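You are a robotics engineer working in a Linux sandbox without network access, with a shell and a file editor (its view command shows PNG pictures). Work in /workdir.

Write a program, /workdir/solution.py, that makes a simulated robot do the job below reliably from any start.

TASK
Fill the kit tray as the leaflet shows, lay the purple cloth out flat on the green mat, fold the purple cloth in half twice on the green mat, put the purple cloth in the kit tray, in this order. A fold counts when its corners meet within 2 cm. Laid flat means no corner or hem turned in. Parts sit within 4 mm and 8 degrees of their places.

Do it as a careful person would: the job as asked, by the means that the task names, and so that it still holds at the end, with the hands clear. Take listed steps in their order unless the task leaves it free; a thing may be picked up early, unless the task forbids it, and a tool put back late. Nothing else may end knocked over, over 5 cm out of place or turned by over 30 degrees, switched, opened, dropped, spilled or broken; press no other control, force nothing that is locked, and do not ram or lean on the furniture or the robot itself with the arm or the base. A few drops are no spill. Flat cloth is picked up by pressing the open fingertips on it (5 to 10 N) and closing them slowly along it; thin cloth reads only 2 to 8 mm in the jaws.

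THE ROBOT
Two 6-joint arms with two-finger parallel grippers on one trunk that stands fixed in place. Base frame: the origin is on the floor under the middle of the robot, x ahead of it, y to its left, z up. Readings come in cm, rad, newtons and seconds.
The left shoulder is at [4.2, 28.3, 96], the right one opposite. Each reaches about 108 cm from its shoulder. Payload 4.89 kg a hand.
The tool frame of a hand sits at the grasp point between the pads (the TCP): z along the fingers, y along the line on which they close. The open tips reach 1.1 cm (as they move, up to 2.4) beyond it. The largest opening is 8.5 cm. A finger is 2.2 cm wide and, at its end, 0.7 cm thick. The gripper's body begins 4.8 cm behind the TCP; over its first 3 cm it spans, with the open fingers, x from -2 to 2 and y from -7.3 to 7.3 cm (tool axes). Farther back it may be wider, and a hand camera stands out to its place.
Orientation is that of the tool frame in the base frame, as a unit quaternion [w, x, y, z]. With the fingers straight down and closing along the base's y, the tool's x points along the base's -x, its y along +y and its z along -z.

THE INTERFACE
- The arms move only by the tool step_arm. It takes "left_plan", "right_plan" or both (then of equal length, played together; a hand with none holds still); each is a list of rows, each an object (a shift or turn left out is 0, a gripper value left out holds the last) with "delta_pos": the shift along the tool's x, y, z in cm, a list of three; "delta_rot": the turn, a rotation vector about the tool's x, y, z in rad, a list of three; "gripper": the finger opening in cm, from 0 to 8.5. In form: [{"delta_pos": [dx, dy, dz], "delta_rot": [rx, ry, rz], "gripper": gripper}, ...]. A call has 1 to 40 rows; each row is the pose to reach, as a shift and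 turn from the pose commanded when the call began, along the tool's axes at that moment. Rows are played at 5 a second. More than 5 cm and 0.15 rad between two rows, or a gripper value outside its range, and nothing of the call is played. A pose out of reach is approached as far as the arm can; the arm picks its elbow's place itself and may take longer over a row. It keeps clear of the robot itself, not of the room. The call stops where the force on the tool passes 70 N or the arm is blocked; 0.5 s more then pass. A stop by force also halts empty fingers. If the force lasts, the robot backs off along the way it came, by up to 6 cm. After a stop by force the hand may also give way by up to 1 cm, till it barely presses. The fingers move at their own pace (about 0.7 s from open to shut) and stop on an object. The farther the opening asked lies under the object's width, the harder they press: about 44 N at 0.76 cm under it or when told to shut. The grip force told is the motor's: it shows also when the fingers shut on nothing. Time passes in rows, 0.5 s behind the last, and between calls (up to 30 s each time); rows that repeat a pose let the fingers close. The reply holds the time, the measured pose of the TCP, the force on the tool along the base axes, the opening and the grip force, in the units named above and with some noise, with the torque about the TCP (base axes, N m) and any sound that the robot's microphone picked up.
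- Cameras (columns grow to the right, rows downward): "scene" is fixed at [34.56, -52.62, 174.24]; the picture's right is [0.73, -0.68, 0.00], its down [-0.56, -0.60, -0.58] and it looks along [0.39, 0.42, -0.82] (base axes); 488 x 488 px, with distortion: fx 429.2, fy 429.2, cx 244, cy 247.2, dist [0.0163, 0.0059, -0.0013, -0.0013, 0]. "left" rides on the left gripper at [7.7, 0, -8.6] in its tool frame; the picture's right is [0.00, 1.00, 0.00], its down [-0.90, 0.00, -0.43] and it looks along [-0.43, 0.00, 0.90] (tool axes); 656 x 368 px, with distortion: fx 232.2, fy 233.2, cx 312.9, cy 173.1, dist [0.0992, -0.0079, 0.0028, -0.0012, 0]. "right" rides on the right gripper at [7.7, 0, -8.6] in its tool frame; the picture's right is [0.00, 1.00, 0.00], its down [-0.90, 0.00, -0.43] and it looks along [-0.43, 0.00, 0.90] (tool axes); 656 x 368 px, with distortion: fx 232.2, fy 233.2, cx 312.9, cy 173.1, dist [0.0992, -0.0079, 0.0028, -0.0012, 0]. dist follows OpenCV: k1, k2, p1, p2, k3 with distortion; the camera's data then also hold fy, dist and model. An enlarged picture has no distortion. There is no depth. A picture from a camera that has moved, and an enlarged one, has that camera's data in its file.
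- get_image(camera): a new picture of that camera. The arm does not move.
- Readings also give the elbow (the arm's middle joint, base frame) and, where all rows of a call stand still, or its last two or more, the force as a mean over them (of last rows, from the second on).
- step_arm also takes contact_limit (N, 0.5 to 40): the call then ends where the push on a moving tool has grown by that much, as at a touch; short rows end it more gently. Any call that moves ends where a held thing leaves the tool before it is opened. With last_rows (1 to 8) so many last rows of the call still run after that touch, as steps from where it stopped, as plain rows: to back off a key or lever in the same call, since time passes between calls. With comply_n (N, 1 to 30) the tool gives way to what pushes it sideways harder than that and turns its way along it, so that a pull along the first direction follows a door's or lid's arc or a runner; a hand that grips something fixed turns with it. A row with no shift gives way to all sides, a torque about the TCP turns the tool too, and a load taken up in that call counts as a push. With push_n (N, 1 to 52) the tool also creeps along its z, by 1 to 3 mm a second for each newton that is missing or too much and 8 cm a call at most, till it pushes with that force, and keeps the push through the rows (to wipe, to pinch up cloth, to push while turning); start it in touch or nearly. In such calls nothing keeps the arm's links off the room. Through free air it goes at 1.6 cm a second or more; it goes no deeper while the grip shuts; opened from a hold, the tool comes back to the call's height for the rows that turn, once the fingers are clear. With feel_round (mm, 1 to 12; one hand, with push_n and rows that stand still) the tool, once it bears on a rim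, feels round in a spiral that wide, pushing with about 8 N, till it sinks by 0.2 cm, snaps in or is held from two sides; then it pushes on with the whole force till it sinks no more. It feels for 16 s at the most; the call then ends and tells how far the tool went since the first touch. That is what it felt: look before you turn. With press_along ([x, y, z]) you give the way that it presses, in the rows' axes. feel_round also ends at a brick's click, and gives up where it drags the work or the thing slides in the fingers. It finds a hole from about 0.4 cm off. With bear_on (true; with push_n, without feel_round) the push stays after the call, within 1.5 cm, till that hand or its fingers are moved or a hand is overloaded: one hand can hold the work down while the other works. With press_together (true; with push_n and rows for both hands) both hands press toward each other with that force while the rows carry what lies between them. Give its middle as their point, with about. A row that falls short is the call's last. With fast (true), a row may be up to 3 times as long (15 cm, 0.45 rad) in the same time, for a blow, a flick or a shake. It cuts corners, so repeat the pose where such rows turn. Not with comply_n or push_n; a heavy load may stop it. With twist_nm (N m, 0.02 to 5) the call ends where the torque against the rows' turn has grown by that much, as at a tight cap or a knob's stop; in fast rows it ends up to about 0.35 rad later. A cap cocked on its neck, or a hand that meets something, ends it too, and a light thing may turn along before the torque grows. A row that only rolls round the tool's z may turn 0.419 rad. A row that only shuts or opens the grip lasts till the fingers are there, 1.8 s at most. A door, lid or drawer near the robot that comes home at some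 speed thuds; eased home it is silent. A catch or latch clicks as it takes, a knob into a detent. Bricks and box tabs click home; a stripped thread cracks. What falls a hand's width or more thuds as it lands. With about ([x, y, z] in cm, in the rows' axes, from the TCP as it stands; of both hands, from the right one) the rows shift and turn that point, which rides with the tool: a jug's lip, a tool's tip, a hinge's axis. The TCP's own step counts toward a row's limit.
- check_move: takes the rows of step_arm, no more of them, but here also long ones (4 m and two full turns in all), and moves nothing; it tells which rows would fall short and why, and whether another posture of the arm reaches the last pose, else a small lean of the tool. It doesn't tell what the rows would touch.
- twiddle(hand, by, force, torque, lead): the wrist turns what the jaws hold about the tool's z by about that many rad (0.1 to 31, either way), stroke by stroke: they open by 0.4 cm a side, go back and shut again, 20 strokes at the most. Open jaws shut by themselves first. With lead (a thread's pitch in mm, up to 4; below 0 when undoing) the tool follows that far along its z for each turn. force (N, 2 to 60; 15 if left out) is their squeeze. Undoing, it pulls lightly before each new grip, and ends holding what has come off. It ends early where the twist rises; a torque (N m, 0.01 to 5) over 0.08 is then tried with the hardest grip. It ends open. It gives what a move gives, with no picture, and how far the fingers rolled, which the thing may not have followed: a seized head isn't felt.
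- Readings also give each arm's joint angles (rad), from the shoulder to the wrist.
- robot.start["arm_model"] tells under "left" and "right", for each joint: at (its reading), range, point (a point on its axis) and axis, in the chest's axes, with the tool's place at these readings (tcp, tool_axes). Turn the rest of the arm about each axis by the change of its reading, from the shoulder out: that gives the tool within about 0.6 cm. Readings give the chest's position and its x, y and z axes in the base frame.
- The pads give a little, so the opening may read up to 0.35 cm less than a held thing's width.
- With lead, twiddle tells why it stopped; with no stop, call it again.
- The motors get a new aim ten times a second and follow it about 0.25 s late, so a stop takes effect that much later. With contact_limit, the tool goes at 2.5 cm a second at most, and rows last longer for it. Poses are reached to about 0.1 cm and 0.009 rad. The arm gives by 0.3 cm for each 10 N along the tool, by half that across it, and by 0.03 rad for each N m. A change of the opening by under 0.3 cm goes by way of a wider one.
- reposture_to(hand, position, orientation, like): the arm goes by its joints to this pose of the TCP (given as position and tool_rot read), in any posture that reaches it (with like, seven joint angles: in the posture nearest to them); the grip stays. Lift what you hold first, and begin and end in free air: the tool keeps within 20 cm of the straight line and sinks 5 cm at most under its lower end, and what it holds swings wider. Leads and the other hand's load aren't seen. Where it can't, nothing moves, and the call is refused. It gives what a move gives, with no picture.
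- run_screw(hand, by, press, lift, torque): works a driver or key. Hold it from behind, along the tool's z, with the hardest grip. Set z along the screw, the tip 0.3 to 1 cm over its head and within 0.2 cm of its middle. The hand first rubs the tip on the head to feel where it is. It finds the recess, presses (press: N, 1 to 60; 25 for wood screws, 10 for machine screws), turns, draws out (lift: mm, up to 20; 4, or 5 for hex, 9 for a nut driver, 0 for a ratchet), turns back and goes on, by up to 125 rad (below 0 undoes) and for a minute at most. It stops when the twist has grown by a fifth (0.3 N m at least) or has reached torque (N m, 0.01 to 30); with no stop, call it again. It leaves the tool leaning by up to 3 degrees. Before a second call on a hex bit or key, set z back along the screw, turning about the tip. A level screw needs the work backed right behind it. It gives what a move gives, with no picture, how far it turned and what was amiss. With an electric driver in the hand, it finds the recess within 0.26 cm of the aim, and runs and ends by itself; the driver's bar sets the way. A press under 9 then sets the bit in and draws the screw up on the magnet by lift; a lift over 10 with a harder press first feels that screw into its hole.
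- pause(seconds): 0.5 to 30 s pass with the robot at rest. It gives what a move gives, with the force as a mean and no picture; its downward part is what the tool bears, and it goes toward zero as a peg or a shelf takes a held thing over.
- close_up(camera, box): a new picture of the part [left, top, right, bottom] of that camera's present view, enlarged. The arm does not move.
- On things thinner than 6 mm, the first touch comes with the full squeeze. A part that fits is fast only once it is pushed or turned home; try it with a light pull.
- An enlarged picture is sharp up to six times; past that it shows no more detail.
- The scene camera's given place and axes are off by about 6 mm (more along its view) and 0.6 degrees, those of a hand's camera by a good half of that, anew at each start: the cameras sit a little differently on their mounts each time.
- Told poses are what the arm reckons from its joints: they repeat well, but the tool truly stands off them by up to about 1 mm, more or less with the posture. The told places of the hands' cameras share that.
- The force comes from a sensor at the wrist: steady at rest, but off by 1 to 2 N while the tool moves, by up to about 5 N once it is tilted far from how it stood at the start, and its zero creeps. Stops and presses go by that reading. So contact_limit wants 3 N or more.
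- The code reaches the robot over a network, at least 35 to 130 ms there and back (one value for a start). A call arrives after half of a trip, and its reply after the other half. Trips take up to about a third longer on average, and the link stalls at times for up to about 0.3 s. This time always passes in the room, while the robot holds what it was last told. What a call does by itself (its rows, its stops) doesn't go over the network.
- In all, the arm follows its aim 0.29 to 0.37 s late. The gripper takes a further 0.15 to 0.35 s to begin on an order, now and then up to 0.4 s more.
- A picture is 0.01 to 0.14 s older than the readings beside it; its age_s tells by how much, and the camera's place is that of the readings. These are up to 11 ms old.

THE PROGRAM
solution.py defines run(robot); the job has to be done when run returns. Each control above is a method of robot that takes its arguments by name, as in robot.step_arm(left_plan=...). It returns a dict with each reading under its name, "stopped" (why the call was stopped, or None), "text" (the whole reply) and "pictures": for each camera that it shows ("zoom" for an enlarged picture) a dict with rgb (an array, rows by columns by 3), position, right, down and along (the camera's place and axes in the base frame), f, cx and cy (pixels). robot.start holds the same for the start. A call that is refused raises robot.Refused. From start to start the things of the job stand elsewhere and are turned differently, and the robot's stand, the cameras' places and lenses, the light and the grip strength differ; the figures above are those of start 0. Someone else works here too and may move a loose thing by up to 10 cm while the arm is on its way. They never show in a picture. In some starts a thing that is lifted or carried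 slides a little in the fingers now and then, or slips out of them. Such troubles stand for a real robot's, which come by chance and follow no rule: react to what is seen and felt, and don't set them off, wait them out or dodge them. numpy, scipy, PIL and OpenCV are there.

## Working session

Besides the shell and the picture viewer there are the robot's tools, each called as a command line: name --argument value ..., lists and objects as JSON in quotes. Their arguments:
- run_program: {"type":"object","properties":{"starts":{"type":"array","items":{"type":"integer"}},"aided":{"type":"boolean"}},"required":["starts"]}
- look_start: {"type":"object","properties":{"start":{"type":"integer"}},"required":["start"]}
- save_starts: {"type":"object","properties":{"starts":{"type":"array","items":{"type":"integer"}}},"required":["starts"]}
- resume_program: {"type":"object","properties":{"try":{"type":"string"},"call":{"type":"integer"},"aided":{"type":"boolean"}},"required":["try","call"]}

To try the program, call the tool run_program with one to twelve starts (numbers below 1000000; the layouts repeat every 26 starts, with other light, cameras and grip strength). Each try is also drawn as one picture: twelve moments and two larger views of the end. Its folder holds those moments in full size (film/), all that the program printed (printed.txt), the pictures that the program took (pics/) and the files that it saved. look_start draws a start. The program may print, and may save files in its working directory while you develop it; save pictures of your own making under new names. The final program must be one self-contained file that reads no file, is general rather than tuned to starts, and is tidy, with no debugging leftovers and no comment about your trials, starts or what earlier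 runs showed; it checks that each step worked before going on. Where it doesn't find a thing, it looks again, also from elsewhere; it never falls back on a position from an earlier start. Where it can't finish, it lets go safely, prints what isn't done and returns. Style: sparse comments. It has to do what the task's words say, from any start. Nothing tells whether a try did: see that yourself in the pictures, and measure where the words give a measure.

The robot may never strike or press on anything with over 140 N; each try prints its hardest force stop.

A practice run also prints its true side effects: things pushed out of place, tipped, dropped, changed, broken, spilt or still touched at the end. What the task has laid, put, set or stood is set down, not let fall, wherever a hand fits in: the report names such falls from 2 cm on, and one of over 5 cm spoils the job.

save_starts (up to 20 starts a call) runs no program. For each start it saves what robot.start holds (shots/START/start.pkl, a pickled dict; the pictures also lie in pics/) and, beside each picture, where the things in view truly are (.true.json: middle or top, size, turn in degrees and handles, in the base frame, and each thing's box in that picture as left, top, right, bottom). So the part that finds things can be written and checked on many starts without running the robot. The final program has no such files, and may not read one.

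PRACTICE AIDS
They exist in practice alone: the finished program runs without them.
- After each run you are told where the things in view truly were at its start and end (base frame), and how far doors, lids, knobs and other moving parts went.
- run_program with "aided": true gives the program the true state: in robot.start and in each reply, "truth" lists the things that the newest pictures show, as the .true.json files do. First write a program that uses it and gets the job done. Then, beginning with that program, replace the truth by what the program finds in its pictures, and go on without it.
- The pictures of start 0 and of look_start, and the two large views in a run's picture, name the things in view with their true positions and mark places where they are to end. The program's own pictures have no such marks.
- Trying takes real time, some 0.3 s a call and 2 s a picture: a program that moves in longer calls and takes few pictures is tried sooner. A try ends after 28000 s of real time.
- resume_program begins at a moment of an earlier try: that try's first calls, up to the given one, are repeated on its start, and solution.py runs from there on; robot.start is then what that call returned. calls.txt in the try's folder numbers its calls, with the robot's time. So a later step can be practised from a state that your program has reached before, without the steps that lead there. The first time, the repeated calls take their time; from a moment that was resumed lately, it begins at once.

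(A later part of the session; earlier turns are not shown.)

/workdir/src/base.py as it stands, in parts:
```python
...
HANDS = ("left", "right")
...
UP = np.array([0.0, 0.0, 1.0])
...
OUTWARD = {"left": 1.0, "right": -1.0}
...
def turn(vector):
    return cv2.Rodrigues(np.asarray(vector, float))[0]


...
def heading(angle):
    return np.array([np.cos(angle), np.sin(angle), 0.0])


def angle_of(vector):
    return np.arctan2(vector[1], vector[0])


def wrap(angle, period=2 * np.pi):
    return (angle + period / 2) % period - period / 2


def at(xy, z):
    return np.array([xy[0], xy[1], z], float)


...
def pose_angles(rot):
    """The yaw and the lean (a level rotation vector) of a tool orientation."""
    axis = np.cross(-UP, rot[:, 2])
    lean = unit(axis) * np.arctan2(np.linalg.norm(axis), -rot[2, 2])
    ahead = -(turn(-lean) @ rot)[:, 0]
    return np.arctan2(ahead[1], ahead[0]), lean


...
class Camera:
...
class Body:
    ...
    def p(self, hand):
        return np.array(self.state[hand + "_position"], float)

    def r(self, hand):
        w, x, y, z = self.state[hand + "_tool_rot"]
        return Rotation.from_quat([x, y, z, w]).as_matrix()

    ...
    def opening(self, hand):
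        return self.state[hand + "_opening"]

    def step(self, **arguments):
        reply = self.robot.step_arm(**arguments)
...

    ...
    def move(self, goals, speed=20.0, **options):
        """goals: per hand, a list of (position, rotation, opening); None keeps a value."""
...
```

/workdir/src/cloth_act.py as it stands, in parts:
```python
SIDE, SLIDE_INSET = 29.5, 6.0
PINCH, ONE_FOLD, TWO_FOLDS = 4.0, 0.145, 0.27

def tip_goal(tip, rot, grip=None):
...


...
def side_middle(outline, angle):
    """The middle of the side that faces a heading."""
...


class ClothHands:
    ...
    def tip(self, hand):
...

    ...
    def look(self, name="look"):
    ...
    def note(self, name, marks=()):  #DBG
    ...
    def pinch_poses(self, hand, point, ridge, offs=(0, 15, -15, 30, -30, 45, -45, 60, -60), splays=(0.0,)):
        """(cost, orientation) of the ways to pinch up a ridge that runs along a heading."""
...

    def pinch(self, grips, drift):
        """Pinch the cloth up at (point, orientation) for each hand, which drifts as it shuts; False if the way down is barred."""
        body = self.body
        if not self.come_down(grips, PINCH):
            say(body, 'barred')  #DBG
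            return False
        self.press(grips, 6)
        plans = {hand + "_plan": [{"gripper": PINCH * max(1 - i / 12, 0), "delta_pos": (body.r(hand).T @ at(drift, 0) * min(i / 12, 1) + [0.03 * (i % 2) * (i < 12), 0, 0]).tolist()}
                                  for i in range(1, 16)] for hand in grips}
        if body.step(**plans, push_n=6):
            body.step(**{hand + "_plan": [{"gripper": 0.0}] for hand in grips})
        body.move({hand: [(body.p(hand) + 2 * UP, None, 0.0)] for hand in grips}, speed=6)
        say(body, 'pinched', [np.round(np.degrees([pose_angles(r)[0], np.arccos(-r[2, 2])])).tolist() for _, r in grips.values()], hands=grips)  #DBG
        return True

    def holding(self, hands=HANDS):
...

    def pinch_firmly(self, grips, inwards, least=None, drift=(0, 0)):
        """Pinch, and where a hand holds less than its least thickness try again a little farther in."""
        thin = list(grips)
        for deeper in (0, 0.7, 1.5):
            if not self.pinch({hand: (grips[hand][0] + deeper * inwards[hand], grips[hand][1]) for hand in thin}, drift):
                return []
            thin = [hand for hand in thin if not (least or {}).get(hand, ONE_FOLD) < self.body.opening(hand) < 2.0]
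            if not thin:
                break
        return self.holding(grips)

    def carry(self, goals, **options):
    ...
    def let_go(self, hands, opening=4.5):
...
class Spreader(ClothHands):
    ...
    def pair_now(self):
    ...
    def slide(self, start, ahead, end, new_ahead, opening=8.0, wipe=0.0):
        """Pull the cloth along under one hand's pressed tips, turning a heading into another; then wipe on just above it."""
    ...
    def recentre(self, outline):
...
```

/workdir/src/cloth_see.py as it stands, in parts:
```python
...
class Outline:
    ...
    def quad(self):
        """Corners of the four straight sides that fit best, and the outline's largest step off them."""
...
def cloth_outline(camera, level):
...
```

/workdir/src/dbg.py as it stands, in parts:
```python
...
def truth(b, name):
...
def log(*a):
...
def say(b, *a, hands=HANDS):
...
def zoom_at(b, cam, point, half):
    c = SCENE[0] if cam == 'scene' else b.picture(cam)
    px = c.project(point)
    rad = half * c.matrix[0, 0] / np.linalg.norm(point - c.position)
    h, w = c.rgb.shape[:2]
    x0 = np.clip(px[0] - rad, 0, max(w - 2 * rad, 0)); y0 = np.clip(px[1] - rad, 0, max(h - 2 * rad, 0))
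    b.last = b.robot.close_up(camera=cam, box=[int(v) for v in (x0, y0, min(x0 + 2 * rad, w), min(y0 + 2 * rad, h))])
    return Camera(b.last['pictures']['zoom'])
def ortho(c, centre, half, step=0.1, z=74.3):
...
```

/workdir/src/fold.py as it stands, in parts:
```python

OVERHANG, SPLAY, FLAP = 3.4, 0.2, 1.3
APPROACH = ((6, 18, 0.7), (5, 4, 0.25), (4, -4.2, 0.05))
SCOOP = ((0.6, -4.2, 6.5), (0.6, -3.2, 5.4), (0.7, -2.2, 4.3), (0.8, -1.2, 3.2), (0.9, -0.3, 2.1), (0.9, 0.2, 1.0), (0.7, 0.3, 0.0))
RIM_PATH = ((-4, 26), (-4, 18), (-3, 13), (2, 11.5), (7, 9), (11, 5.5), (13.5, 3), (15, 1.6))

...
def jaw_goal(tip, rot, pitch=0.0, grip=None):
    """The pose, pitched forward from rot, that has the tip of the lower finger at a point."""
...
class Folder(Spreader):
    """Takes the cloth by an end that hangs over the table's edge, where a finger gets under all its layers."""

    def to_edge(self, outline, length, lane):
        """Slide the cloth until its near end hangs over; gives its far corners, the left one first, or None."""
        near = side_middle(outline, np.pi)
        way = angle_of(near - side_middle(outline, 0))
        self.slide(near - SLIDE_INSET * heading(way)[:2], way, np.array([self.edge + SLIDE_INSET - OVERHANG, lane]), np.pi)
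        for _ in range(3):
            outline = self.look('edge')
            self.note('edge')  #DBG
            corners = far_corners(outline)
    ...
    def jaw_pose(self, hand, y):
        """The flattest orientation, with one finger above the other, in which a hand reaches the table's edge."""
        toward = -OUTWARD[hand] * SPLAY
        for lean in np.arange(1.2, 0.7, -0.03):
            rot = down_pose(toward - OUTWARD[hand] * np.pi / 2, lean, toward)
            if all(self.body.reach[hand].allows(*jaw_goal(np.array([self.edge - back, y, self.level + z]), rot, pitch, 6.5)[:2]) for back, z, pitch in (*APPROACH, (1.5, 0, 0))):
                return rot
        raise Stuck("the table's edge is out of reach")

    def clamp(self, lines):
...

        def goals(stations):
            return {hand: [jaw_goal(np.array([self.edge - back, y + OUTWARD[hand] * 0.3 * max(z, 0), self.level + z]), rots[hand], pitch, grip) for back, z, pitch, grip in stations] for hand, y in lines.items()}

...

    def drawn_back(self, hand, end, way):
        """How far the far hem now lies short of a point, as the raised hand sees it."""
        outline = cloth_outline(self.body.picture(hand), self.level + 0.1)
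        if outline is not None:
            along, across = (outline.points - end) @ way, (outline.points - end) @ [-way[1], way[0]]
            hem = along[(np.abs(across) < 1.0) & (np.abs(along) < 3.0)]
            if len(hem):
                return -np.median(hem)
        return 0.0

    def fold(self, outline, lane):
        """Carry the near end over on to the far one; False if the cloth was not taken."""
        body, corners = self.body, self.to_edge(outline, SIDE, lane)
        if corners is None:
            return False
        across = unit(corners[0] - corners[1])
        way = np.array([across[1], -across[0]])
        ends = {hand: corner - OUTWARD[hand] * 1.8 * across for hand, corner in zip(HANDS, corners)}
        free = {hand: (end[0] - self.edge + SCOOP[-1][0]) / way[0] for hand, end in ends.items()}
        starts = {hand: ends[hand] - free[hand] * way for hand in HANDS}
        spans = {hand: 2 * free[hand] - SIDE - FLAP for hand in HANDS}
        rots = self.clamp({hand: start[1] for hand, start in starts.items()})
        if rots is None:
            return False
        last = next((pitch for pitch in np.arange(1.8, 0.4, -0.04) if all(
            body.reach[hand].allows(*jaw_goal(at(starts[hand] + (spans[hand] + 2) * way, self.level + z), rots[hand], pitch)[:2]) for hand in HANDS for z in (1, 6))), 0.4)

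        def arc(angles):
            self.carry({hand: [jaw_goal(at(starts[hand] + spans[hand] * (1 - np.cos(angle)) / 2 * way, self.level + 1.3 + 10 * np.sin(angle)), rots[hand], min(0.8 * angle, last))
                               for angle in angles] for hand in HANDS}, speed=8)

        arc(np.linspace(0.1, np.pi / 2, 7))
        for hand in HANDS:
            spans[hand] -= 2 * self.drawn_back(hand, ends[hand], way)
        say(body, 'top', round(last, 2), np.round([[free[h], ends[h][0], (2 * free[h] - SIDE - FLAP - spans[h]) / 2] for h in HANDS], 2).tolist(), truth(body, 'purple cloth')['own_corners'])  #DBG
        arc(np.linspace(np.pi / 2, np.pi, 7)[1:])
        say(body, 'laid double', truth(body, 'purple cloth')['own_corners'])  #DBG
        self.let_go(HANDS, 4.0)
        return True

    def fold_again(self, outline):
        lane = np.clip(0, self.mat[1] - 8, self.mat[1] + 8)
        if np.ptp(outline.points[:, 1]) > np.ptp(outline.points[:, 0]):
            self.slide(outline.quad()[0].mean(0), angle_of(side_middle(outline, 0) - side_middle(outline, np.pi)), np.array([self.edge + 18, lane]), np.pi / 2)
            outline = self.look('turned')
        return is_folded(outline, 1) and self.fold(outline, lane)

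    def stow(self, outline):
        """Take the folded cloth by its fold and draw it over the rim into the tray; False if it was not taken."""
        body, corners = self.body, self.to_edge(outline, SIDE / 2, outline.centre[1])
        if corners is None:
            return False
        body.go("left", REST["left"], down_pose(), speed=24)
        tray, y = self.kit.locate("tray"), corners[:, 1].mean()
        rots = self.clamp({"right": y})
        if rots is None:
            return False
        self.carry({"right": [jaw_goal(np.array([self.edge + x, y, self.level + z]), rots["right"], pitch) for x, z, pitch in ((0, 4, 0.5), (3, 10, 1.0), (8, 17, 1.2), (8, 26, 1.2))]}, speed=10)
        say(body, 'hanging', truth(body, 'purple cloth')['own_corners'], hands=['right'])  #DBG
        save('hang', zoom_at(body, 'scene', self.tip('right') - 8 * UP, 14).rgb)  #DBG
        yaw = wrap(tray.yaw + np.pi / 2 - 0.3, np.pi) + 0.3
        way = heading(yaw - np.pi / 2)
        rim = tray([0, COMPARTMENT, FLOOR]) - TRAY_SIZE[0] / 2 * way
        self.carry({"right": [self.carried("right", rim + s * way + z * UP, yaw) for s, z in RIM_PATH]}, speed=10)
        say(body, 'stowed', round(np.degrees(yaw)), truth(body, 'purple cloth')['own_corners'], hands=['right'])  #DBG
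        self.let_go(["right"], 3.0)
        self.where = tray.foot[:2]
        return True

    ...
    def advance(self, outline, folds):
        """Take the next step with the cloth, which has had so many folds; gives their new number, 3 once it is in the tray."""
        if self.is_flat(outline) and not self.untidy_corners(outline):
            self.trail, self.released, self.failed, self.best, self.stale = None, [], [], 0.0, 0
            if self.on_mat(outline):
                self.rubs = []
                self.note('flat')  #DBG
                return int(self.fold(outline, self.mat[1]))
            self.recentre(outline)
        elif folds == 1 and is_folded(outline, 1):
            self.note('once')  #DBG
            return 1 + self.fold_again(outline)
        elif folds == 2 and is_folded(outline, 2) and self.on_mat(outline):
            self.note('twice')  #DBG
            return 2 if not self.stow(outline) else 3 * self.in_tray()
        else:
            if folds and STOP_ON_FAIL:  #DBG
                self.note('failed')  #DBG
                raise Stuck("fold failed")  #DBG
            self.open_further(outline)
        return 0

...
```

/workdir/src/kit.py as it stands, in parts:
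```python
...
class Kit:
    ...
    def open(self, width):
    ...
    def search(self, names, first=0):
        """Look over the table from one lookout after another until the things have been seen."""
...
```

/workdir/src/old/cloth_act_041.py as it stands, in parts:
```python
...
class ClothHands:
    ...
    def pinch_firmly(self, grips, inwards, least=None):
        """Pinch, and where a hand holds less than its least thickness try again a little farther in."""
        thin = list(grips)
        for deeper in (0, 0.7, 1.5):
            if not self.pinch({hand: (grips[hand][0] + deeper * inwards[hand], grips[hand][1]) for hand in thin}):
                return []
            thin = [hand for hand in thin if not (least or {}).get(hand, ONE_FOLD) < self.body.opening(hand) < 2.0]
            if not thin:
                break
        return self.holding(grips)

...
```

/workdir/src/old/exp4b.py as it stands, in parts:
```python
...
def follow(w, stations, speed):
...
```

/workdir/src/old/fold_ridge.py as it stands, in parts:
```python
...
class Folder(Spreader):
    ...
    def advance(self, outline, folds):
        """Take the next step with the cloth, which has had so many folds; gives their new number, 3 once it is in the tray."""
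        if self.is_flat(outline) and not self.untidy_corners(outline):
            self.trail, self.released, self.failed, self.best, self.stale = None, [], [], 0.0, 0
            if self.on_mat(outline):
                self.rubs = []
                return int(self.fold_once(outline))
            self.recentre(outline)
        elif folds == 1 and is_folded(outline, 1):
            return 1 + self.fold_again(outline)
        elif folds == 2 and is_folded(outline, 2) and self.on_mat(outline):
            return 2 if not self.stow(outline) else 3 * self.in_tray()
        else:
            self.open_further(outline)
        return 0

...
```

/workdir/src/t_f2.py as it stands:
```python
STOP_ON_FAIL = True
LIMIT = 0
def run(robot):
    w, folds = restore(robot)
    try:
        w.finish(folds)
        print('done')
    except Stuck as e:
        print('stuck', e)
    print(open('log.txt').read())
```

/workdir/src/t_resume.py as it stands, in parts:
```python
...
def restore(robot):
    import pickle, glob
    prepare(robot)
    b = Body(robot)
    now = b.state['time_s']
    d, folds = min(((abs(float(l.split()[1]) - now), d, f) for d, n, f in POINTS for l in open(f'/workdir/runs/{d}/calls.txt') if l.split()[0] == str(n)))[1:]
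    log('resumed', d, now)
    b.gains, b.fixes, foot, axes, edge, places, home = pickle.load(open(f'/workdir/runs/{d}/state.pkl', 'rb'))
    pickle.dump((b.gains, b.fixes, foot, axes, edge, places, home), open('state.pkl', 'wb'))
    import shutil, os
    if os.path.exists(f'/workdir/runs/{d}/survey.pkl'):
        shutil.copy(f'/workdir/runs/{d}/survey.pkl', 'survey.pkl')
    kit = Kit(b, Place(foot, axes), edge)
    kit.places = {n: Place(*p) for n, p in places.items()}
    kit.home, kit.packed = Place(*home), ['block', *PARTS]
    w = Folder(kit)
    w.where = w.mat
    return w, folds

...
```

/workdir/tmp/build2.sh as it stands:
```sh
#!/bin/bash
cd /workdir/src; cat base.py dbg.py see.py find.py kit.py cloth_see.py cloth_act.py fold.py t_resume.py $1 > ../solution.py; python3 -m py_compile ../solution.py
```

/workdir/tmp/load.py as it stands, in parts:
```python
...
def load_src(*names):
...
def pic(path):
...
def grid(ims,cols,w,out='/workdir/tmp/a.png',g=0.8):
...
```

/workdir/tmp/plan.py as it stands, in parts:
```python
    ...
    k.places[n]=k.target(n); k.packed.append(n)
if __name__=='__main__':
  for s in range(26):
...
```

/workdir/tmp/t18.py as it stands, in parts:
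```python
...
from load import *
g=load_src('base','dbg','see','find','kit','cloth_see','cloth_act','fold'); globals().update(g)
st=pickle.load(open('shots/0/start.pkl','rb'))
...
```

```bash
cd /workdir && head -12 runs/052_start23/log.txt | cut -c1-260; G=0.7 python3 tmp/mm.py tmp/m.png 3 460 runs/052_start23/v*.png
```

```text
resumed 042_start23 443.6
[  887|  446] look [[65.8, 1.4, 74.3], [65.2, 30.5, 74.3], [94.7, 31.1, 75.0], [95.1, 1.8, 74.3]] 0.98 75.1 area 855 off 0.36 sides [29.47, 29.15, 29.54, 28.81] flaws [0.15, 0.2, 0.26, 0.36] 
[  909|  455] slid [-8.  0.] 0  | l p[63.9, 16.5, 75.6] F[3.0, -0.3, 9.0] o8.03 g3.6
[  920|  460] edge [[60.6, 1.7, 71.2], [60.2, 30.8, 71.2], [87.2, 30.9, 75.0], [87.3, 1.9, 74.3]] 0.91 75.1 area 780 off 0.6 sides [27.02, 29.24, 26.81, 28.64] flaws [0.6, 0.21, 0.19, 0.3] 
   excess [ 0.04 -0.26]
[  936|  472] clamped [[61.0, 1.7, 74.3], [57.7, 29.2, 75.7], [86.9, 31.4, 74.8], [87.3, 1.9, 74.3]]  | l p[58.1, 29.2, 75.4] F[1.5, -1.7, 0.1] o0.2 g6.3 | r p[58.2, 3.2, 75.4] F[-1.0, -0.1, 0.7] o0.2 g44.1
[  959|  476] top 1.24 [[26.78, 87.14, 0.46], [27.04, 87.4, 0.16]] [[72.0, 1.8, 84.9], [72.0, 29.2, 88.5], [86.9, 31.2, 75.0], [87.3, 1.9, 74.3]]  | l p[71.9, 29.1, 87.8] F[0.0, 0.0, -0.5] o0.2 g5.8 | r p[72.1, 3.3, 87.8] F[0.2, 0.4, 0.0] o0.2 g43.4
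[  973|  480] laid double [[83.3, 2.0, 75.0], [82.5, 29.5, 78.5], [87.0, 31.1, 75.1], [87.1, 1.9, 74.3]]  | l p[82.4, 29.4, 77.8] F[0.4, -0.3, 0.3] o0.2 g6.1 | r p[83.4, 3.4, 77.8] F[0.5, 0.5, 0.5] o0.2 g43.5
[  993|  492] look [[81.9, 1.8, 75.0], [83.1, 29.8, 78.2], [87.0, 31.1, 75.0], [87.1, 1.9, 74.3]] 0.5 78.2 area 432 off 0.4 sides [30.04, 14.76, 29.0, 14.55] flaws [0.34, 0.33, 0.4, 0.24] 
[ 1029|  502] slid [-1. -8.] 0  | l p[79.2, 8.6, 75.6] F[-0.1, 1.4, 8.3] o8.03 g2.5
[ 1042|  509] turned [[93.9, 9.4, 75.2], [65.4, 11.0, 76.3], [65.5, 17.1, 75.0], [94.5, 14.1, 74.3]] 0.49 76.4 area 421 off 0.86 sides [14.23, 28.96, 14.8, 28.97] flaws [0.15, 0.26, 0.86, 0.25] 
[ 1047|  512] look [[93.9, 9.4, 75.2], [65.4, 11.0, 76.3], [65.5, 17.1, 75.0], [94.5, 14.1, 74.3]] 0.49 76.4 area 421 off 0.69 sides [14.28, 28.91, 14.86, 29.12] flaws [0.14, 0.28, 0.69, 0.23] 
```

View /workdir/tmp/m.png

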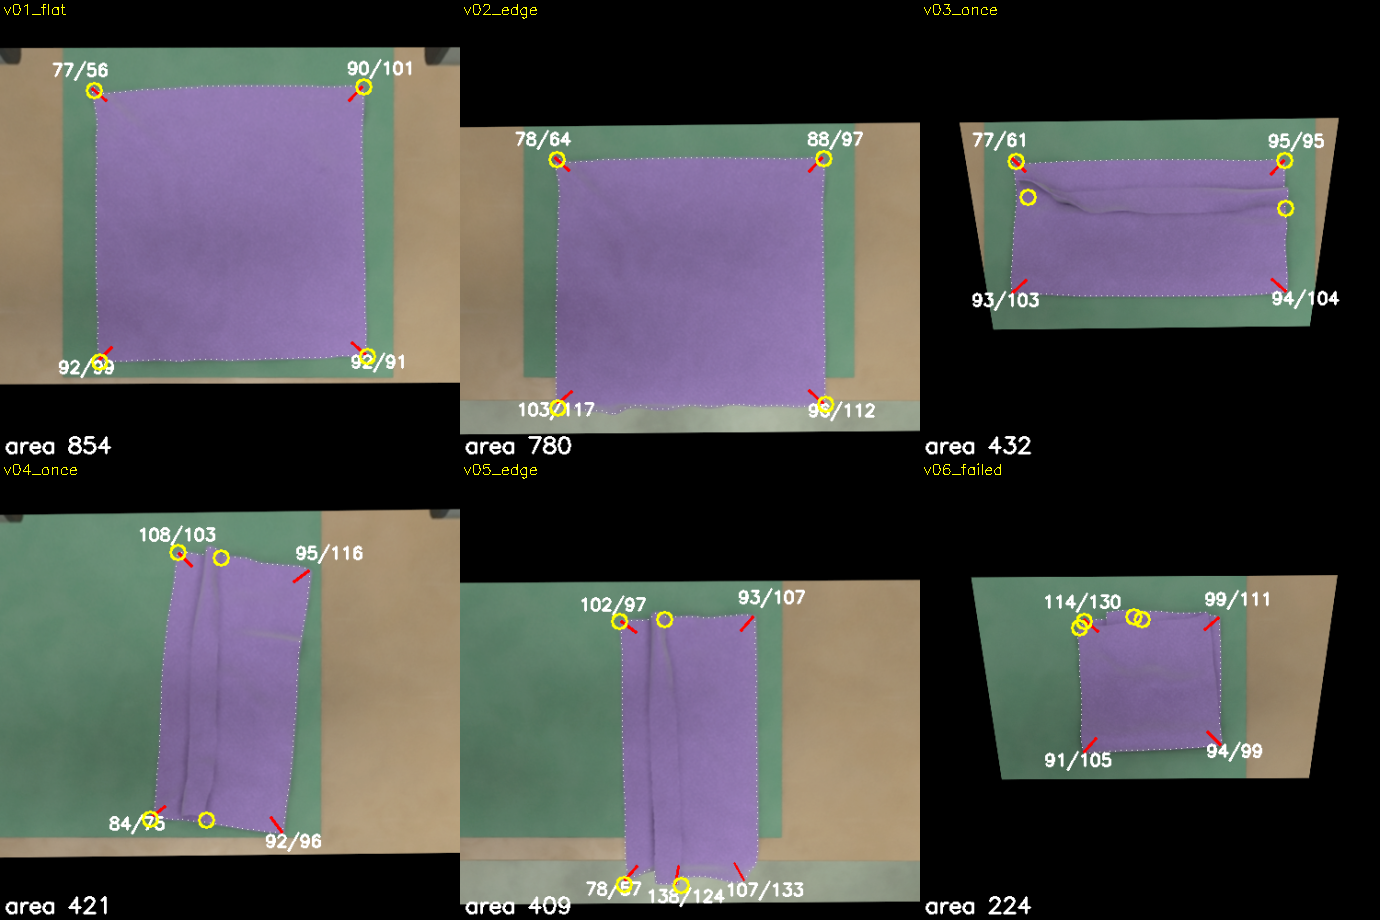

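```bash
cd /workdir && python3 - <<'E'
s=open('src/fold.py').read()
s=s.replace('''OVERHANG, SPLAY, FLAP = 3.4, 0.2, 1.3
''','''FOLD_BIAS, FOLD_HEIGHT, OVERHANG, SPLAY, FLAP = 0.2, 18.0, 3.1, 0.2, 1.3
EDGE_PATH = ((-2.5, 18), (-2.5, 9), (4, 5), (11, 3), (17.5, 1.2))
''')
s=s.replace("SCOOP = ((0.6, -4.2, 6.5), (0.6, -3.2, 5.4), (0.7, -2.2, 4.3), (0.8, -1.2, 3.2), (0.9, -0.3, 2.1), (0.9, 0.2, 1.0), (0.7, 0.3, 0.0))",
"SCOOP = ((0.45, -4.2, 6.5), (0.45, -3.2, 5.4), (0.5, -2.2, 4.3), (0.8, -1.2, 3.2), (1.0, -0.3, 2.1), (0.9, 0.2, 1.0), (0.6, 0.3, 0.0))")
s=s.replace('''    """Takes the cloth by an end that hangs over the table's edge, where a finger gets under all its layers."""

''','''    """Folds the cloth and stows it. Once it is double it is taken at the table's edge, where a finger gets under all its layers."""

    def fold_once(self, outline):
        """Lift the cloth by its middle line and lay it down double; the table's edge sweeps its hems back, so that none rolls under."""
        body, ends = self.body, [side_middle(outline, OUTWARD[hand] * np.pi / 2) for hand in HANDS]
        line, grips = angle_of(ends[0] - ends[1]), {}
        for hand, end in zip(HANDS, ends):
            point, yaw = end + (FOLD_BIAS * heading(line + np.pi / 2) - OUTWARD[hand] * 2.2 * heading(line))[:2], line - np.pi * (hand == "left")
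            poses = [rot for _, rot in self.pinch_poses(hand, point, yaw, (0,)) if abs(wrap(pose_angles(rot)[0] - yaw)) < 0.1]
            if not poses:
                self.recentre(outline)
                return False
            grips[hand] = point, poses[0]
        self.note('fold', [point for point, _ in grips.values()])  #DBG
        if len(self.pinch_firmly(grips, {hand: -OUTWARD[hand] * heading(line)[:2] for hand in HANDS})) < 2:
            self.let_go(HANDS, 4.0)
            return False
        self.carry({hand: [(body.p(hand) + (self.level + FOLD_HEIGHT - self.tip(hand)[2]) * UP, None, None)] for hand in HANDS}, speed=12)
        self.carry({hand: [(body.p(hand) + 2 * OUTWARD[hand] * heading(line), None, None)] for hand in HANDS}, speed=1.5, contact_limit=3)
        middle, angle, half, _ = self.pair_now()
        say(body, 'hanging', round(2 * half - np.linalg.norm(grips['left'][0] - grips['right'][0]), 2), truth(body, 'purple cloth')['own_corners'])  #DBG
        path = [np.array([self.edge + x, self.mat[1], self.level + z]) for x, z in EDGE_PATH]
        stations = [(middle + t * (path[0] - middle), t * (np.pi / 2 - angle)) for t in (0.25, 0.5, 0.75)] + [(point, np.pi / 2 - angle) for point in path]
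        self.carry({hand: [tip_goal(point + OUTWARD[hand] * (half - 0.25) * heading(angle + swing), turn(swing * UP) @ body.r(hand)) for point, swing in stations] for hand in HANDS}, speed=10)
        say(body, 'laid double')  #DBG
        self.let_go(HANDS, 4.0)
        self.where = self.mat
        return True

''')
s=s.replace('''    def fold(self, outline, lane):
        """Carry the near end over on to the far one; False if the cloth was not taken."""
        body, corners = self.body, self.to_edge(outline, SIDE, lane)
''','''    def fold_again(self, outline):
        """Turn the strip to lie toward the robot and carry its near end over on to the far one; False if it was not taken."""
        body, lane = self.body, np.clip(0, self.mat[1] - 8, self.mat[1] + 8)
        if np.ptp(outline.points[:, 1]) > np.ptp(outline.points[:, 0]):
            self.slide(outline.quad()[0].mean(0), angle_of(side_middle(outline, 0) - side_middle(outline, np.pi)), np.array([self.edge + 18, lane]), np.pi / 2)
            outline = self.look('turned')
        corners = self.to_edge(outline, SIDE, lane)
''')
a=s.index("    def fold_again(self, outline):\n        lane = np.clip"); b=s.index("    def stow(")
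s=s[:a]+s[b:]
s=s.replace("return int(self.fold(outline, self.mat[1]))","return int(self.fold_once(outline))").replace("                self.note('flat')  #DBG\n","")
s=s.replace("say(body, 'laid double', truth(","say(body, 'laid over', truth(")
open('src/fold.py','w').write(s)
s=open('src/cloth_act.py').read()
s=s.replace("PINCH, ONE_FOLD, TWO_FOLDS = 4.0, 0.145, 0.27","PINCH, THINNEST = 4.0, 0.145")
s=s.replace('''    def pinch(self, grips, drift):
        """Pinch the cloth up at (point, orientation) for each hand, which drifts as it shuts; False if the way down is barred."""''','''    def pinch(self, grips):
        """Pinch the cloth up at (point, orientation) for each hand; False if the way down is barred."""''')
s=s.replace('''"delta_pos": (body.r(hand).T @ at(drift, 0) * min(i / 12, 1) + [0.03 * (i % 2) * (i < 12), 0, 0]).tolist()}
                                  for i in range(1, 16)] for hand in grips}''','''"delta_pos": [0.03 * (i % 2) * (i < 12), 0, 0]} for i in range(1, 16)] for hand in grips}''')
s=s.replace('''    def pinch_firmly(self, grips, inwards, least=None, drift=(0, 0)):
        """Pinch, and where a hand holds less than its least thickness try again a little farther in."""''','''    def pinch_firmly(self, grips, inwards):
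        """Pinch, and where a hand holds less than a fold try again a little farther in."""''')
s=s.replace("for hand in thin}, drift):","for hand in thin}):").replace("if not (least or {}).get(hand, ONE_FOLD) < self.body.opening(hand) < 2.0]","if not THINNEST < self.body.opening(hand) < 2.0]")
open('src/cloth_act.py','w').write(s)
E
tmp/build2.sh t_f2.py
```

```text
(no output)
```

resume_program --try "042_start23" --call 274 --aided true

```text
start 23: the program ran to its end; ended at 540 s after 37 calls; force stops 0; side effects: none; picture: runs/053_start23/film.png
truly, at the start (base frame, cm): kit tray middle [86.1, -3.1, 75.9], turned 150.0 degrees; foam block middle [78.4, -29.2, 76.1], turned -171.0 degrees; blue spray bottle middle [69.4, -47.8, 78.8], turned 34.0 degrees; green refill bottle middle [83.3, -53.3, 78.1], turned 23.0 degrees; yellow swab tube middle [101.0, -41.7, 77.6], turned 137.0 degrees; red lens brush middle [95.4, -33.9, 77.9], turned -68.0 degrees; purple cloth middle [80.2, 43.7, 76.1], its own corners [[70.9, 47.3, 74.1], [78.3, 43.6, 74.1], [77.0, 39.4, 77.4], [87.1, 55.4, 74.1]], 27% lying open; green mat top [81.5, 16.5, 74.2], turned -90.0 degrees; kit tray top [87.6, -0.5, 74.5], turned 150.0 degrees
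truly, at the end (base frame, cm): kit tray middle [80.5, -39.6, 75.7], turned 150.0 degrees; foam block middle [75.0, -49.0, 76.5], turned 149.0 degrees; blue spray bottle middle [81.4, -52.9, 80.8], turned 8.0 degrees; green refill bottle middle [76.8, -50.1, 80.1], turned 1.0 degrees; yellow swab tube middle [72.3, -47.4, 79.6], turned 108.0 degrees; red lens brush middle [68.2, -45.0, 79.9], turned -105.0 degrees; purple cloth middle [72.9, 8.2, 74.2], its own corners [[87.6, 1.2, 74.5], [59.1, 1.2, 72.1], [59.4, 1.4, 71.8], [87.4, 1.2, 74.4]], 50% lying open; green mat top [81.5, 16.5, 74.2], turned -90.0 degrees; kit tray top [82.0, -37.0, 74.3], turned 150.0 degrees
stuck fold failed
resumed 042_start23 478.0
[    9|  480] look [[65.3, 1.9, 74.5], [65.7, 31.2, 74.3], [66.3, 31.8, 74.3], [65.4, 2.0, 74.4]] 0.5 75.5 area 447 off 0.35 sides [29.92, 14.93, 29.74, 15.0] flaws [0.18, 0.25, 0.34, 0.36] 
[   43|  491] slid [ 6. -8.] 0  | l p[79.1, 8.6, 75.6] F[-1.3, 2.4, 8.7] o8.0 g3.2
[   55|  498] turned [[93.3, 0.3, 74.5], [64.3, 2.0, 74.4], [63.8, 2.6, 74.3], [93.1, 0.3, 74.3]] 0.51 75.3 area 436 off 0.38 sides [14.8, 29.61, 14.77, 29.5] flaws [0.38, 0.19, 0.16, 0.18] 
[   81|  506] slid [-7. -0.] 0  | l p[64.2, 8.5, 75.6] F[3.5, -0.4, 7.2] o8.07 g2.5
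[   94|  511] edge [[87.8, 1.1, 74.5], [59.2, 1.3, 72.2], [59.3, 1.7, 71.7], [87.6, 1.1, 74.4]] 0.49 74.9 area 426 off 0.64 sides [14.85, 28.95, 14.66, 28.85] flaws [0.64, 0.15, 0.12, 0.26] 
   excess [-0.72 -0.48]
[  132|  524] clamped [[87.7, 1.2, 74.5], [58.4, 1.2, 75.5], [58.6, 1.4, 75.3], [87.5, 1.1, 74.4]]  | l p[59.2, 14.7, 73.7] F[27.7, -7.5, -43.9] o2.65 g44.1 | r p[58.3, 2.8, 75.3] F[-0.9, 0.4, 0.6] o0.23 g44.0
[  132|  524] no clamp  | l p[59.2, 14.7, 73.7] F[27.7, -7.5, -43.9] o2.65 g44.1 | r p[58.3, 2.8, 75.3] F[-0.9, 0.4, 0.6] o0.23 g44.0
[  177|  540] look [[87.6, 1.2, 74.5], [59.1, 1.2, 72.1], [59.4, 1.4, 71.8], [87.4, 1.2, 74.4]] 0.5 74.9 area 417 off 0.42 sides [14.81, 28.87, 14.67, 27.94] flaws [0.45, 0.15, 0.12, 0.3]
```

```bash
cd /workdir && python3 - <<'E'
s=open('src/fold.py').read()
a=s.index("APPROACH ="); b=s.index("RIM_PATH =")
s=s[:a]+'''APPROACH = ((6, 18, 0.7, 6.5), (5, 4, 0.25, 6.5), (3.5, -4.2, 0.05, 6.5))
SCOOP = ((0.65, -4.2, 0, 6.5), (0.65, -2.3, 0, 6.5), (1.1, -0.8, 0, 6.5), (1.0, 0.1, 0, 6.5))
SHUT = [(1.0 - 0.04 * k, 0.1 + 0.02 * k, 0, 6.5 - 0.65 * k) for k in range(1, 11)]
'''+s[b:]
s=s.replace("rot, pitch, 6.5)[:2]) for back, z, pitch in (*APPROACH, (1.5, 0, 0))):","rot, pitch, grip)[:2]) for back, z, pitch, grip in (*APPROACH, *SCOOP, SHUT[-1])):")
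a=s.index("        def goals(stations):"); b=s.index("    def drawn_back(")
s=s[:a]+'''        def follow(stations, spare=0.0, **options):
            return body.move({hand: [jaw_goal(np.array([self.edge - back - spare, y + OUTWARD[hand] * 0.3 * max(z, 0), self.level + z]), rots[hand], pitch, grip)
                                     for back, z, pitch, grip in stations] for hand, y in lines.items()}, **options)

        if not follow(APPROACH) and any(not follow(SCOOP, spare, speed=2.5, contact_limit=6) for spare in (0, 0.4)):
            follow(SHUT)
            body.step(**{hand + "_plan": [{"gripper": 0.0}] for hand in lines})
            say(body, 'clamped', truth(body, 'purple cloth')['own_corners'], hands=lines)  #DBG
            if len(self.holding(lines)) == len(lines):
                return rots
        say(body, 'no clamp', hands=lines)  #DBG
        body.step(**{hand + "_plan": [{"gripper": 6.5}] for hand in lines})
        follow(APPROACH[::-1])
        return None

'''+s[b:]
s=s.replace("SCOOP[-1][0]","SHUT[-1][0]")
s=s.replace('''        else:
            if folds and STOP''','''        elif folds and outline.points[:, 0].min() < self.edge + 1 and outline.quad()[1] < 1.5:
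            start = side_middle(outline, 0) - [SLIDE_INSET, 0]
            self.slide(start, 0.0, start + [7, 0], 0.0)
            return folds
        else:
            if folds and STOP''')
open('src/fold.py','w').write(s)
E
tmp/build2.sh t_f2.py
```

```text
(no output)
```

resume_program --try "042_start23" --call 274 --aided true

```text
start 23: the program ran to its end; ended at 603 s after 70 calls; force stops 0; side effects: none; picture: runs/054_start23/film.png
truly, at the start (base frame, cm): kit tray middle [86.1, -3.1, 75.9], turned 150.0 degrees; foam block middle [78.4, -29.2, 76.1], turned -171.0 degrees; blue spray bottle middle [69.4, -47.8, 78.8], turned 34.0 degrees; green refill bottle middle [83.3, -53.3, 78.1], turned 23.0 degrees; yellow swab tube middle [101.0, -41.7, 77.6], turned 137.0 degrees; red lens brush middle [95.4, -33.9, 77.9], turned -68.0 degrees; purple cloth middle [80.2, 43.7, 76.1], its own corners [[70.9, 47.3, 74.1], [78.3, 43.6, 74.1], [77.0, 39.4, 77.4], [87.1, 55.4, 74.1]], 27% lying open; green mat top [81.5, 16.5, 74.2], turned -90.0 degrees; kit tray top [87.6, -0.5, 74.5], turned 150.0 degrees
truly, at the end (base frame, cm): kit tray middle [80.5, -39.6, 75.7], turned 150.0 degrees; foam block middle [75.0, -49.0, 76.5], turned 149.0 degrees; blue spray bottle middle [81.4, -52.9, 80.8], turned 8.0 degrees; green refill bottle middle [76.8, -50.1, 80.1], turned 1.0 degrees; yellow swab tube middle [72.3, -47.4, 79.6], turned 108.0 degrees; red lens brush middle [68.2, -45.0, 79.9], turned -105.0 degrees; purple cloth middle [81.9, -37.8, 74.8], its own corners [[72.2, -40.8, 74.6], [72.6, -40.6, 74.5], [73.1, -41.8, 74.5], [72.3, -40.6, 74.8]], 27% lying open; green mat top [81.5, 16.5, 74.2], turned -90.0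 degrees; kit tray top [82.0, -37.0, 74.3], turned 150.0 degrees
, [59.4, 1.6, 71.4], [87.5, 1.1, 74.4]] 0.48 74.9 area 421 off 0.6 sides [14.87, 28.75, 14.66, 28.47] flaws [0.63, 0.14, 0.14, 0.24] 
   excess [-0.58 -0.33]
[  140|  526] clamped [[87.7, 1.1, 74.5], [58.5, 1.3, 75.4], [58.6, 1.7, 75.3], [87.5, 1.1, 74.4]]  | l p[58.3, 15.0, 75.4] F[1.2, -1.5, 0.2] o0.23 g43.1 | r p[58.3, 2.9, 75.3] F[-1.0, -0.5, 0.4] o0.23 g43.9
[  177|  530] top 1.24 [[27.56, 88.01, 0.06], [27.37, 87.82, -0.06]] [[87.7, 1.1, 74.5], [72.6, 1.1, 87.4], [72.5, 1.5, 87.5], [87.5, 1.1, 74.4]]  | l p[72.8, 14.6, 87.9] F[-0.2, -0.1, -0.4] o0.23 g43.4 | r p[72.5, 2.7, 87.8] F[0.3, 0.5, -0.3] o0.23 g44.1
[  198|  534] laid over [[87.6, 1.2, 74.5], [84.7, 1.0, 77.5], [84.6, 1.4, 77.6], [87.4, 1.1, 74.4]]  | l p[84.7, 14.4, 77.7] F[0.0, -0.4, 0.3] o0.23 g43.6 | r p[84.6, 2.5, 77.9] F[0.3, 0.5, -0.1] o0.23 g43.7
[  225|  545] look [[87.6, 1.2, 74.5], [87.5, 0.9, 75.2], [87.4, 1.2, 75.5], [87.4, 1.1, 74.4]] 0.26 75.7 area 222 off 0.21 sides [14.99, 14.7, 15.1, 14.84] flaws [0.17, 0.19, 0.22, 0.19] 
[  264|  556] slid [-15.  -0.] 0  | l p[64.2, 8.3, 75.7] F[3.1, -0.2, 7.9] o8.11 g3.0
[  280|  562] edge [[72.4, 1.1, 74.5], [72.3, 0.8, 75.2], [72.1, 1.1, 75.5], [72.2, 1.0, 74.4]] 0.24 75.5 area 214 off 0.3 sides [14.91, 14.34, 15.23, 14.1] flaws [0.3, 0.09, 0.16, 0.06] 
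   excess [0.09 0.21]
   scan tray at [81.06, -39.47, 73.98] yaw 151.3 tilt 0.0 score 0.89 | err [0.56, 0.13, -0.02] true tilt 0 yaw err 1.3
[  286|  567] locate tray at [80.54, -39.6, 73.98] yaw 149.9 tilt 0.0 support 0.89 | err [0.04, 0.0, -0.02] true tilt 0 yaw err -0.1 
[  329|  582] clamped [[72.5, 1.1, 74.5], [72.3, 0.8, 75.2], [72.2, 1.1, 75.5], [72.2, 1.0, 74.3]]  | r p[58.3, 7.7, 75.3] F[-0.8, -0.3, 0.6] o0.39 g43.6
[  368|  587] hanging [[67.8, 2.6, 87.4], [70.5, 1.6, 88.2], [70.8, 1.3, 88.4], [67.8, 2.1, 88.0]]  | r p[69.0, 7.8, 102.6] F[0.6, 0.0, -0.7] o0.35 g43.9
[  419|  596] stowed 60 [[72.2, -40.8, 74.6], [72.5, -40.5, 74.5], [73.1, -41.8, 74.5], [72.3, -40.6, 74.8]]  | r p[85.7, -39.1, 78.4] F[0.2, 0.2, 0.9] o0.39 g43.4
   scan tray at [81.06, -39.47, 73.98] yaw 151.3 tilt 0.0 score 0.80 | err [0.56, 0.13, -0.02] true tilt 0 yaw err 1.3
[  437|  602] locate tray at [80.52, -39.61, 73.98] yaw 150.0 tilt 0.0 support 0.89 | err [0.02, -0.01, -0.02] true tilt 0 yaw err -0.0 
[  440|  602] in tray [[72.2, -40.8, 74.6], [72.6, -40.6, 74.5], [73.1, -41.8, 74.5], [72.3, -40.6, 74.8]] 0.27 76.0 area 233 off 0.42 sides [15.27, 15.51, 14.98, 15.35] flaws [0.42, 0.14, 0.28, 0.15]
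```

```bash
cd /workdir && G=0.7 python3 tmp/mm.py tmp/m.png 3 460 runs/054_start23/v0[3-9]*.png runs/054_start23/film/1[01]*.png
```

```text
(no output)
```

View /workdir/tmp/m.png

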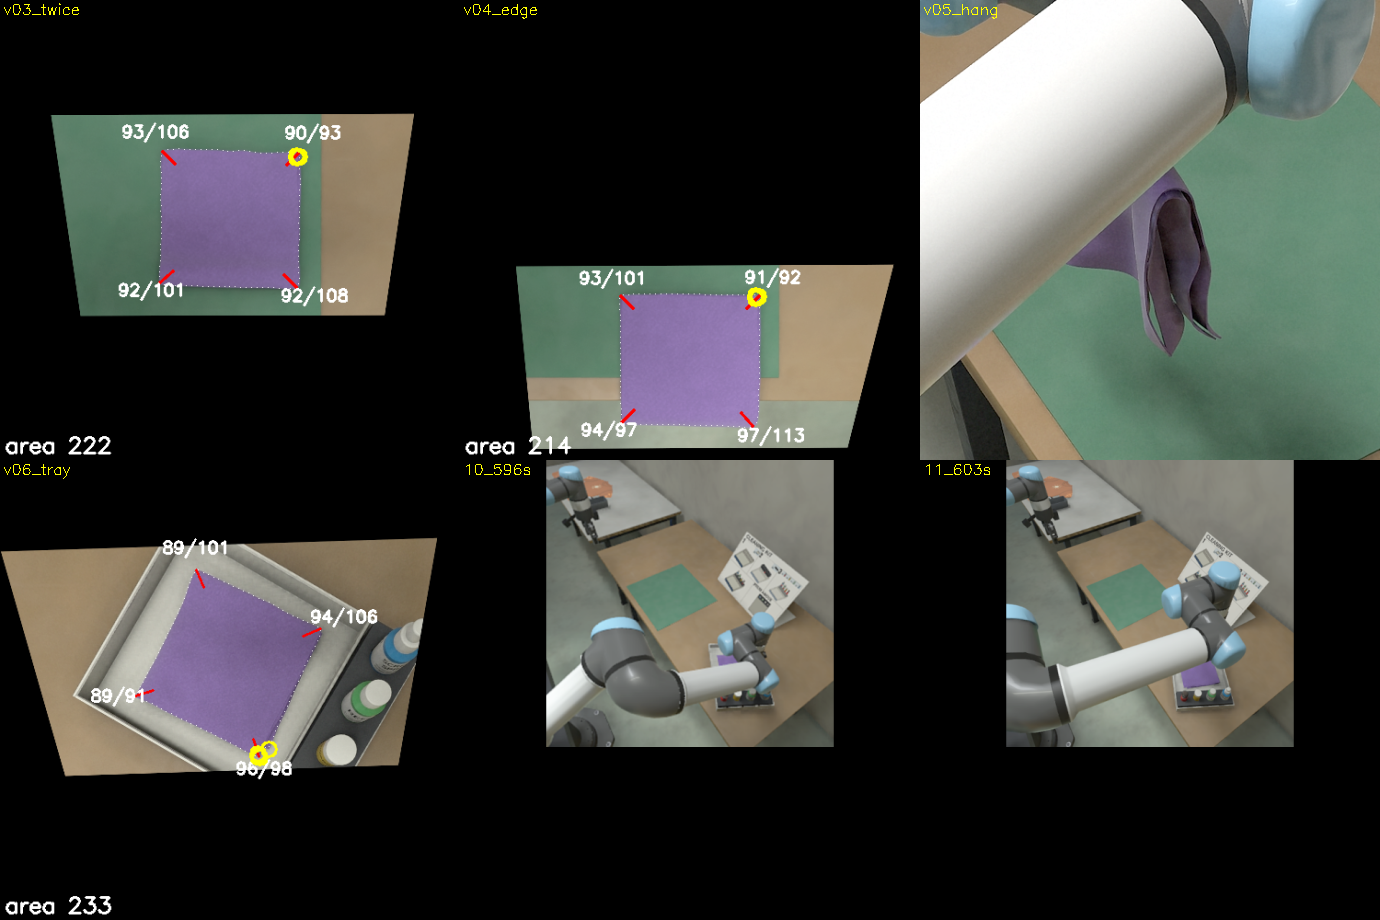

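```bash
cd /workdir && cat > tmp/t20.py <<'E'
import re,glob,sys,os
# list nearly flat looks followed by a re-spread
for d in sorted(glob.glob('/workdir/runs/%s_start*'%sys.argv[1]),key=lambda d:int(d.split('start')[1])):
    L=open(d+'/log.txt').read().splitlines(); last=None; files=sorted(glob.glob(d+'/v*_two*.png')); k=0
    for i,l in enumerate(L):
        if '] look [[' in l: last=l; fresh=True
        if ('] pinched' in l or '] barred' in l) and last and fresh:
            fresh=False
            prev=[x for x in L[L.index(last):i] if x.startswith('   pair')]
            a=int(re.search(r'area (\d+)',last)[1])
            if prev and a>780: print(os.path.basename(d),last[:250])
E
python3 tmp/t20.py 042; ls runs/042_start0 | tr '\n' ' '; ls runs/042_start5 | tr '\n' ' '
```

```text
042_start0 [ 2666|  865] look [[96.2, -2.6, 74.3], [67.3, -5.0, 74.3], [65.0, 23.6, 74.3], [90.7, 23.7, 74.3]] 0.92 76.2 area 803 off 1.41 sides [28.37, 30.11, 29.4, 26.17] flaws [0.92, 0.46, 0.53, 1.61] 
042_start0 [ 3095| 1028] look [[97.0, -4.5, 74.3], [67.9, -3.9, 74.3], [67.0, 24.9, 74.9], [95.5, 24.0, 74.3]] 0.94 75.2 area 832 off 0.37 sides [28.76, 29.34, 28.93, 28.47] flaws [0.35, 0.27, 0.32, 0.25] 
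042_start5 [ 1641|  615] look [[94.9, -1.9, 74.3], [65.5, -0.2, 74.3], [66.5, 28.1, 75.6], [93.2, 26.4, 74.3]] 0.96 75.6 area 832 off 0.47 sides [28.65, 29.42, 28.61, 28.77] flaws [0.11, 0.16, 0.47, 0.31] 
042_start12 [ 1833|  634] look [[72.6, -3.8, 74.8], [97.0, 0.7, 75.3], [103.9, 22.2, 74.3], [74.8, 25.5, 74.3]] 0.9 77.6 area 794 off 3.37 sides [29.78, 28.85, 25.62, 29.76] flaws [0.46, 3.21, 0.57, 0.51] 
042_start14 [ 1373|  556] look [[74.4, 18.5, 74.2], [72.6, -10.0, 75.4], [101.9, -12.8, 74.6], [98.4, 14.1, 74.3]] 0.98 75.6 area 849 off 1.92 sides [29.18, 29.32, 29.57, 29.05] flaws [0.46, 0.3, 1.92, 0.25] 
042_start14 [ 3084| 1130] look [[98.8, 7.4, 74.9], [69.6, 6.5, 75.0], [69.8, -22.6, 74.3], [96.4, -19.3, 74.3]] 0.98 75.0 area 861 off 1.5 sides [29.33, 29.43, 29.51, 29.42] flaws [0.12, 0.28, 1.5, 0.21] 
042_start17 [ 2098|  809] look [[65.8, 13.2, 74.3], [94.5, 13.0, 75.6], [94.2, -10.2, 74.7], [65.8, -16.6, 74.1]] 0.94 75.8 area 839 off 0.67 sides [29.33, 30.49, 29.98, 26.3] flaws [0.26, 0.68, 0.56, 0.17] 
042_start20 [ 1094|  472] look [[65.2, -11.5, 74.3], [93.9, -11.9, 75.4], [95.6, 15.8, 74.3], [67.1, 17.9, 74.3]] 0.96 75.8 area 842 off 1.13 sides [28.28, 29.66, 28.79, 29.15] flaws [0.23, 0.44, 0.34, 1.14] 
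042_start23 [ 2152|  763] look [[66.1, 31.2, 74.3], [94.7, 30.9, 74.3], [94.5, 2.2, 75.2], [66.1, 2.7, 74.3]] 0.97 75.3 area 838 off 0.41 sides [28.91, 29.23, 28.62, 29.16] flaws [0.39, 0.34, 0.36, 0.41] 
042_start24 [ 1190|  496] look [[76.7, 36.8, 74.1], [103.2, 32.7, 74.3], [104.3, 5.6, 74.3], [75.1, 7.8, 74.4]] 1.0 75.1 area 867 off 1.12 sides [29.28, 29.65, 29.78, 29.22] flaws [0.31, 0.15, 1.12, 0.15] 
calls.txt film film.png log.txt pics printed.txt solution.py state.pkl v01_one.png v02_two-.png v03_one.png v04_two+.png v05_two-.png v06_two+.png v07_two-.png v08_two+.png v09_one.png v10_two-.png v11_two+.png v12_two-.png v13_two+.png v14_slide.png v15_slide.png v16_slide.png v17_slide.png v18_two-.png v19_two+.png v20_slide.png v21_slide.png v22_two-.png v23_two-.png calls.txt film film.png log.txt pics printed.txt solution.py state.pkl v01_one.png v02_two-.png v03_two+.png v04_two-.png v05_two+.png v06_slide.png v07_slide.png v08_slide.png v09_slide.png v10_two-.png v11_two-.png v12_two+.png v13_slide.png v14_slide.png v15_fold.png v16_fold.png v17_stow.png v18_hang.png v19_tray.png v20_one.png v21_two-.png v22_two+.png v23_two-.png v24_two+.png 
```

```bash
cd /workdir && cat > tmp/t21.py <<'E'
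import sys; sys.path.insert(0,'/workdir/tmp')
from load import *
import re
g=load_src('base','dbg','see','find','kit','cloth_see'); globals().update(g)
def looks(d):
    calls=[(int(l.split()[0]),float(l.split()[1]),l.split()[3]) for l in open(d+'/calls.txt') if l.split()[0].isdigit()]
    out=[]
    for l in open(d+'/log.txt'):
        m=re.match(r'\[ *\d+\| *(\d+)\] (look|in tray|edge|turned) (\[\[.*?\]\]) (\S+) (\S+) area (\d+) off (\S+)',l)
        if m:
            t=int(m[1]); c=min((c for c in calls if c[2]=='close_up' and glob.glob(f'{d}/pics/{c[0]:03d}_zoom.png')),key=lambda c:abs(c[1]-t-1.0))
            out.append(SimpleNamespace(t=t,kind=m[2],own=np.array(eval(m[3])),open=float(m[4]),top=float(m[5]),area=int(m[6]),file=f'{d}/pics/{c[0]:03d}_zoom.png',line=l))
    return out
def show(k,half=19,label=''):
    c=Camera(pic(k.file)); o=cloth_outline(c,74.3)
    centre=o.centre if o is not None else k.own[:,:2].mean(0)
    im=ortho(c,centre,half,0.08)
    f=lambda p:(int((centre[1]+half-p[1])/.08),int((centre[0]+half-p[0])/.08))
    for p in k.own: cv2.circle(im,f(p),6,(255,255,0),1); cv2.putText(im,'%.1f'%(p[2]-74.3),f(p+[0.6,0.6,0]),0,0.45,(255,255,255),1)
    cv2.putText(im,f"{k.file.split('/')[-3]} t{k.t} {k.open} a{k.area} {label}",(4,16),0,0.55,(255,255,0),1)
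    return im
if __name__=='__main__':
    ims=[]
    for s,t in eval(sys.argv[2]):
        ims.append(show(min(looks(f'runs/{sys.argv[1]}_start{s}'),key=lambda k:abs(k.t-t))))
    grid(ims,4,380,'/workdir/tmp/m.png',0.75)
E
python3 tmp/t21.py 042 "[(0,865),(0,1028),(5,615),(12,634),(14,556),(14,1130),(17,809),(20,472),(23,763),(24,496)]"
```

```text
(no output)
```

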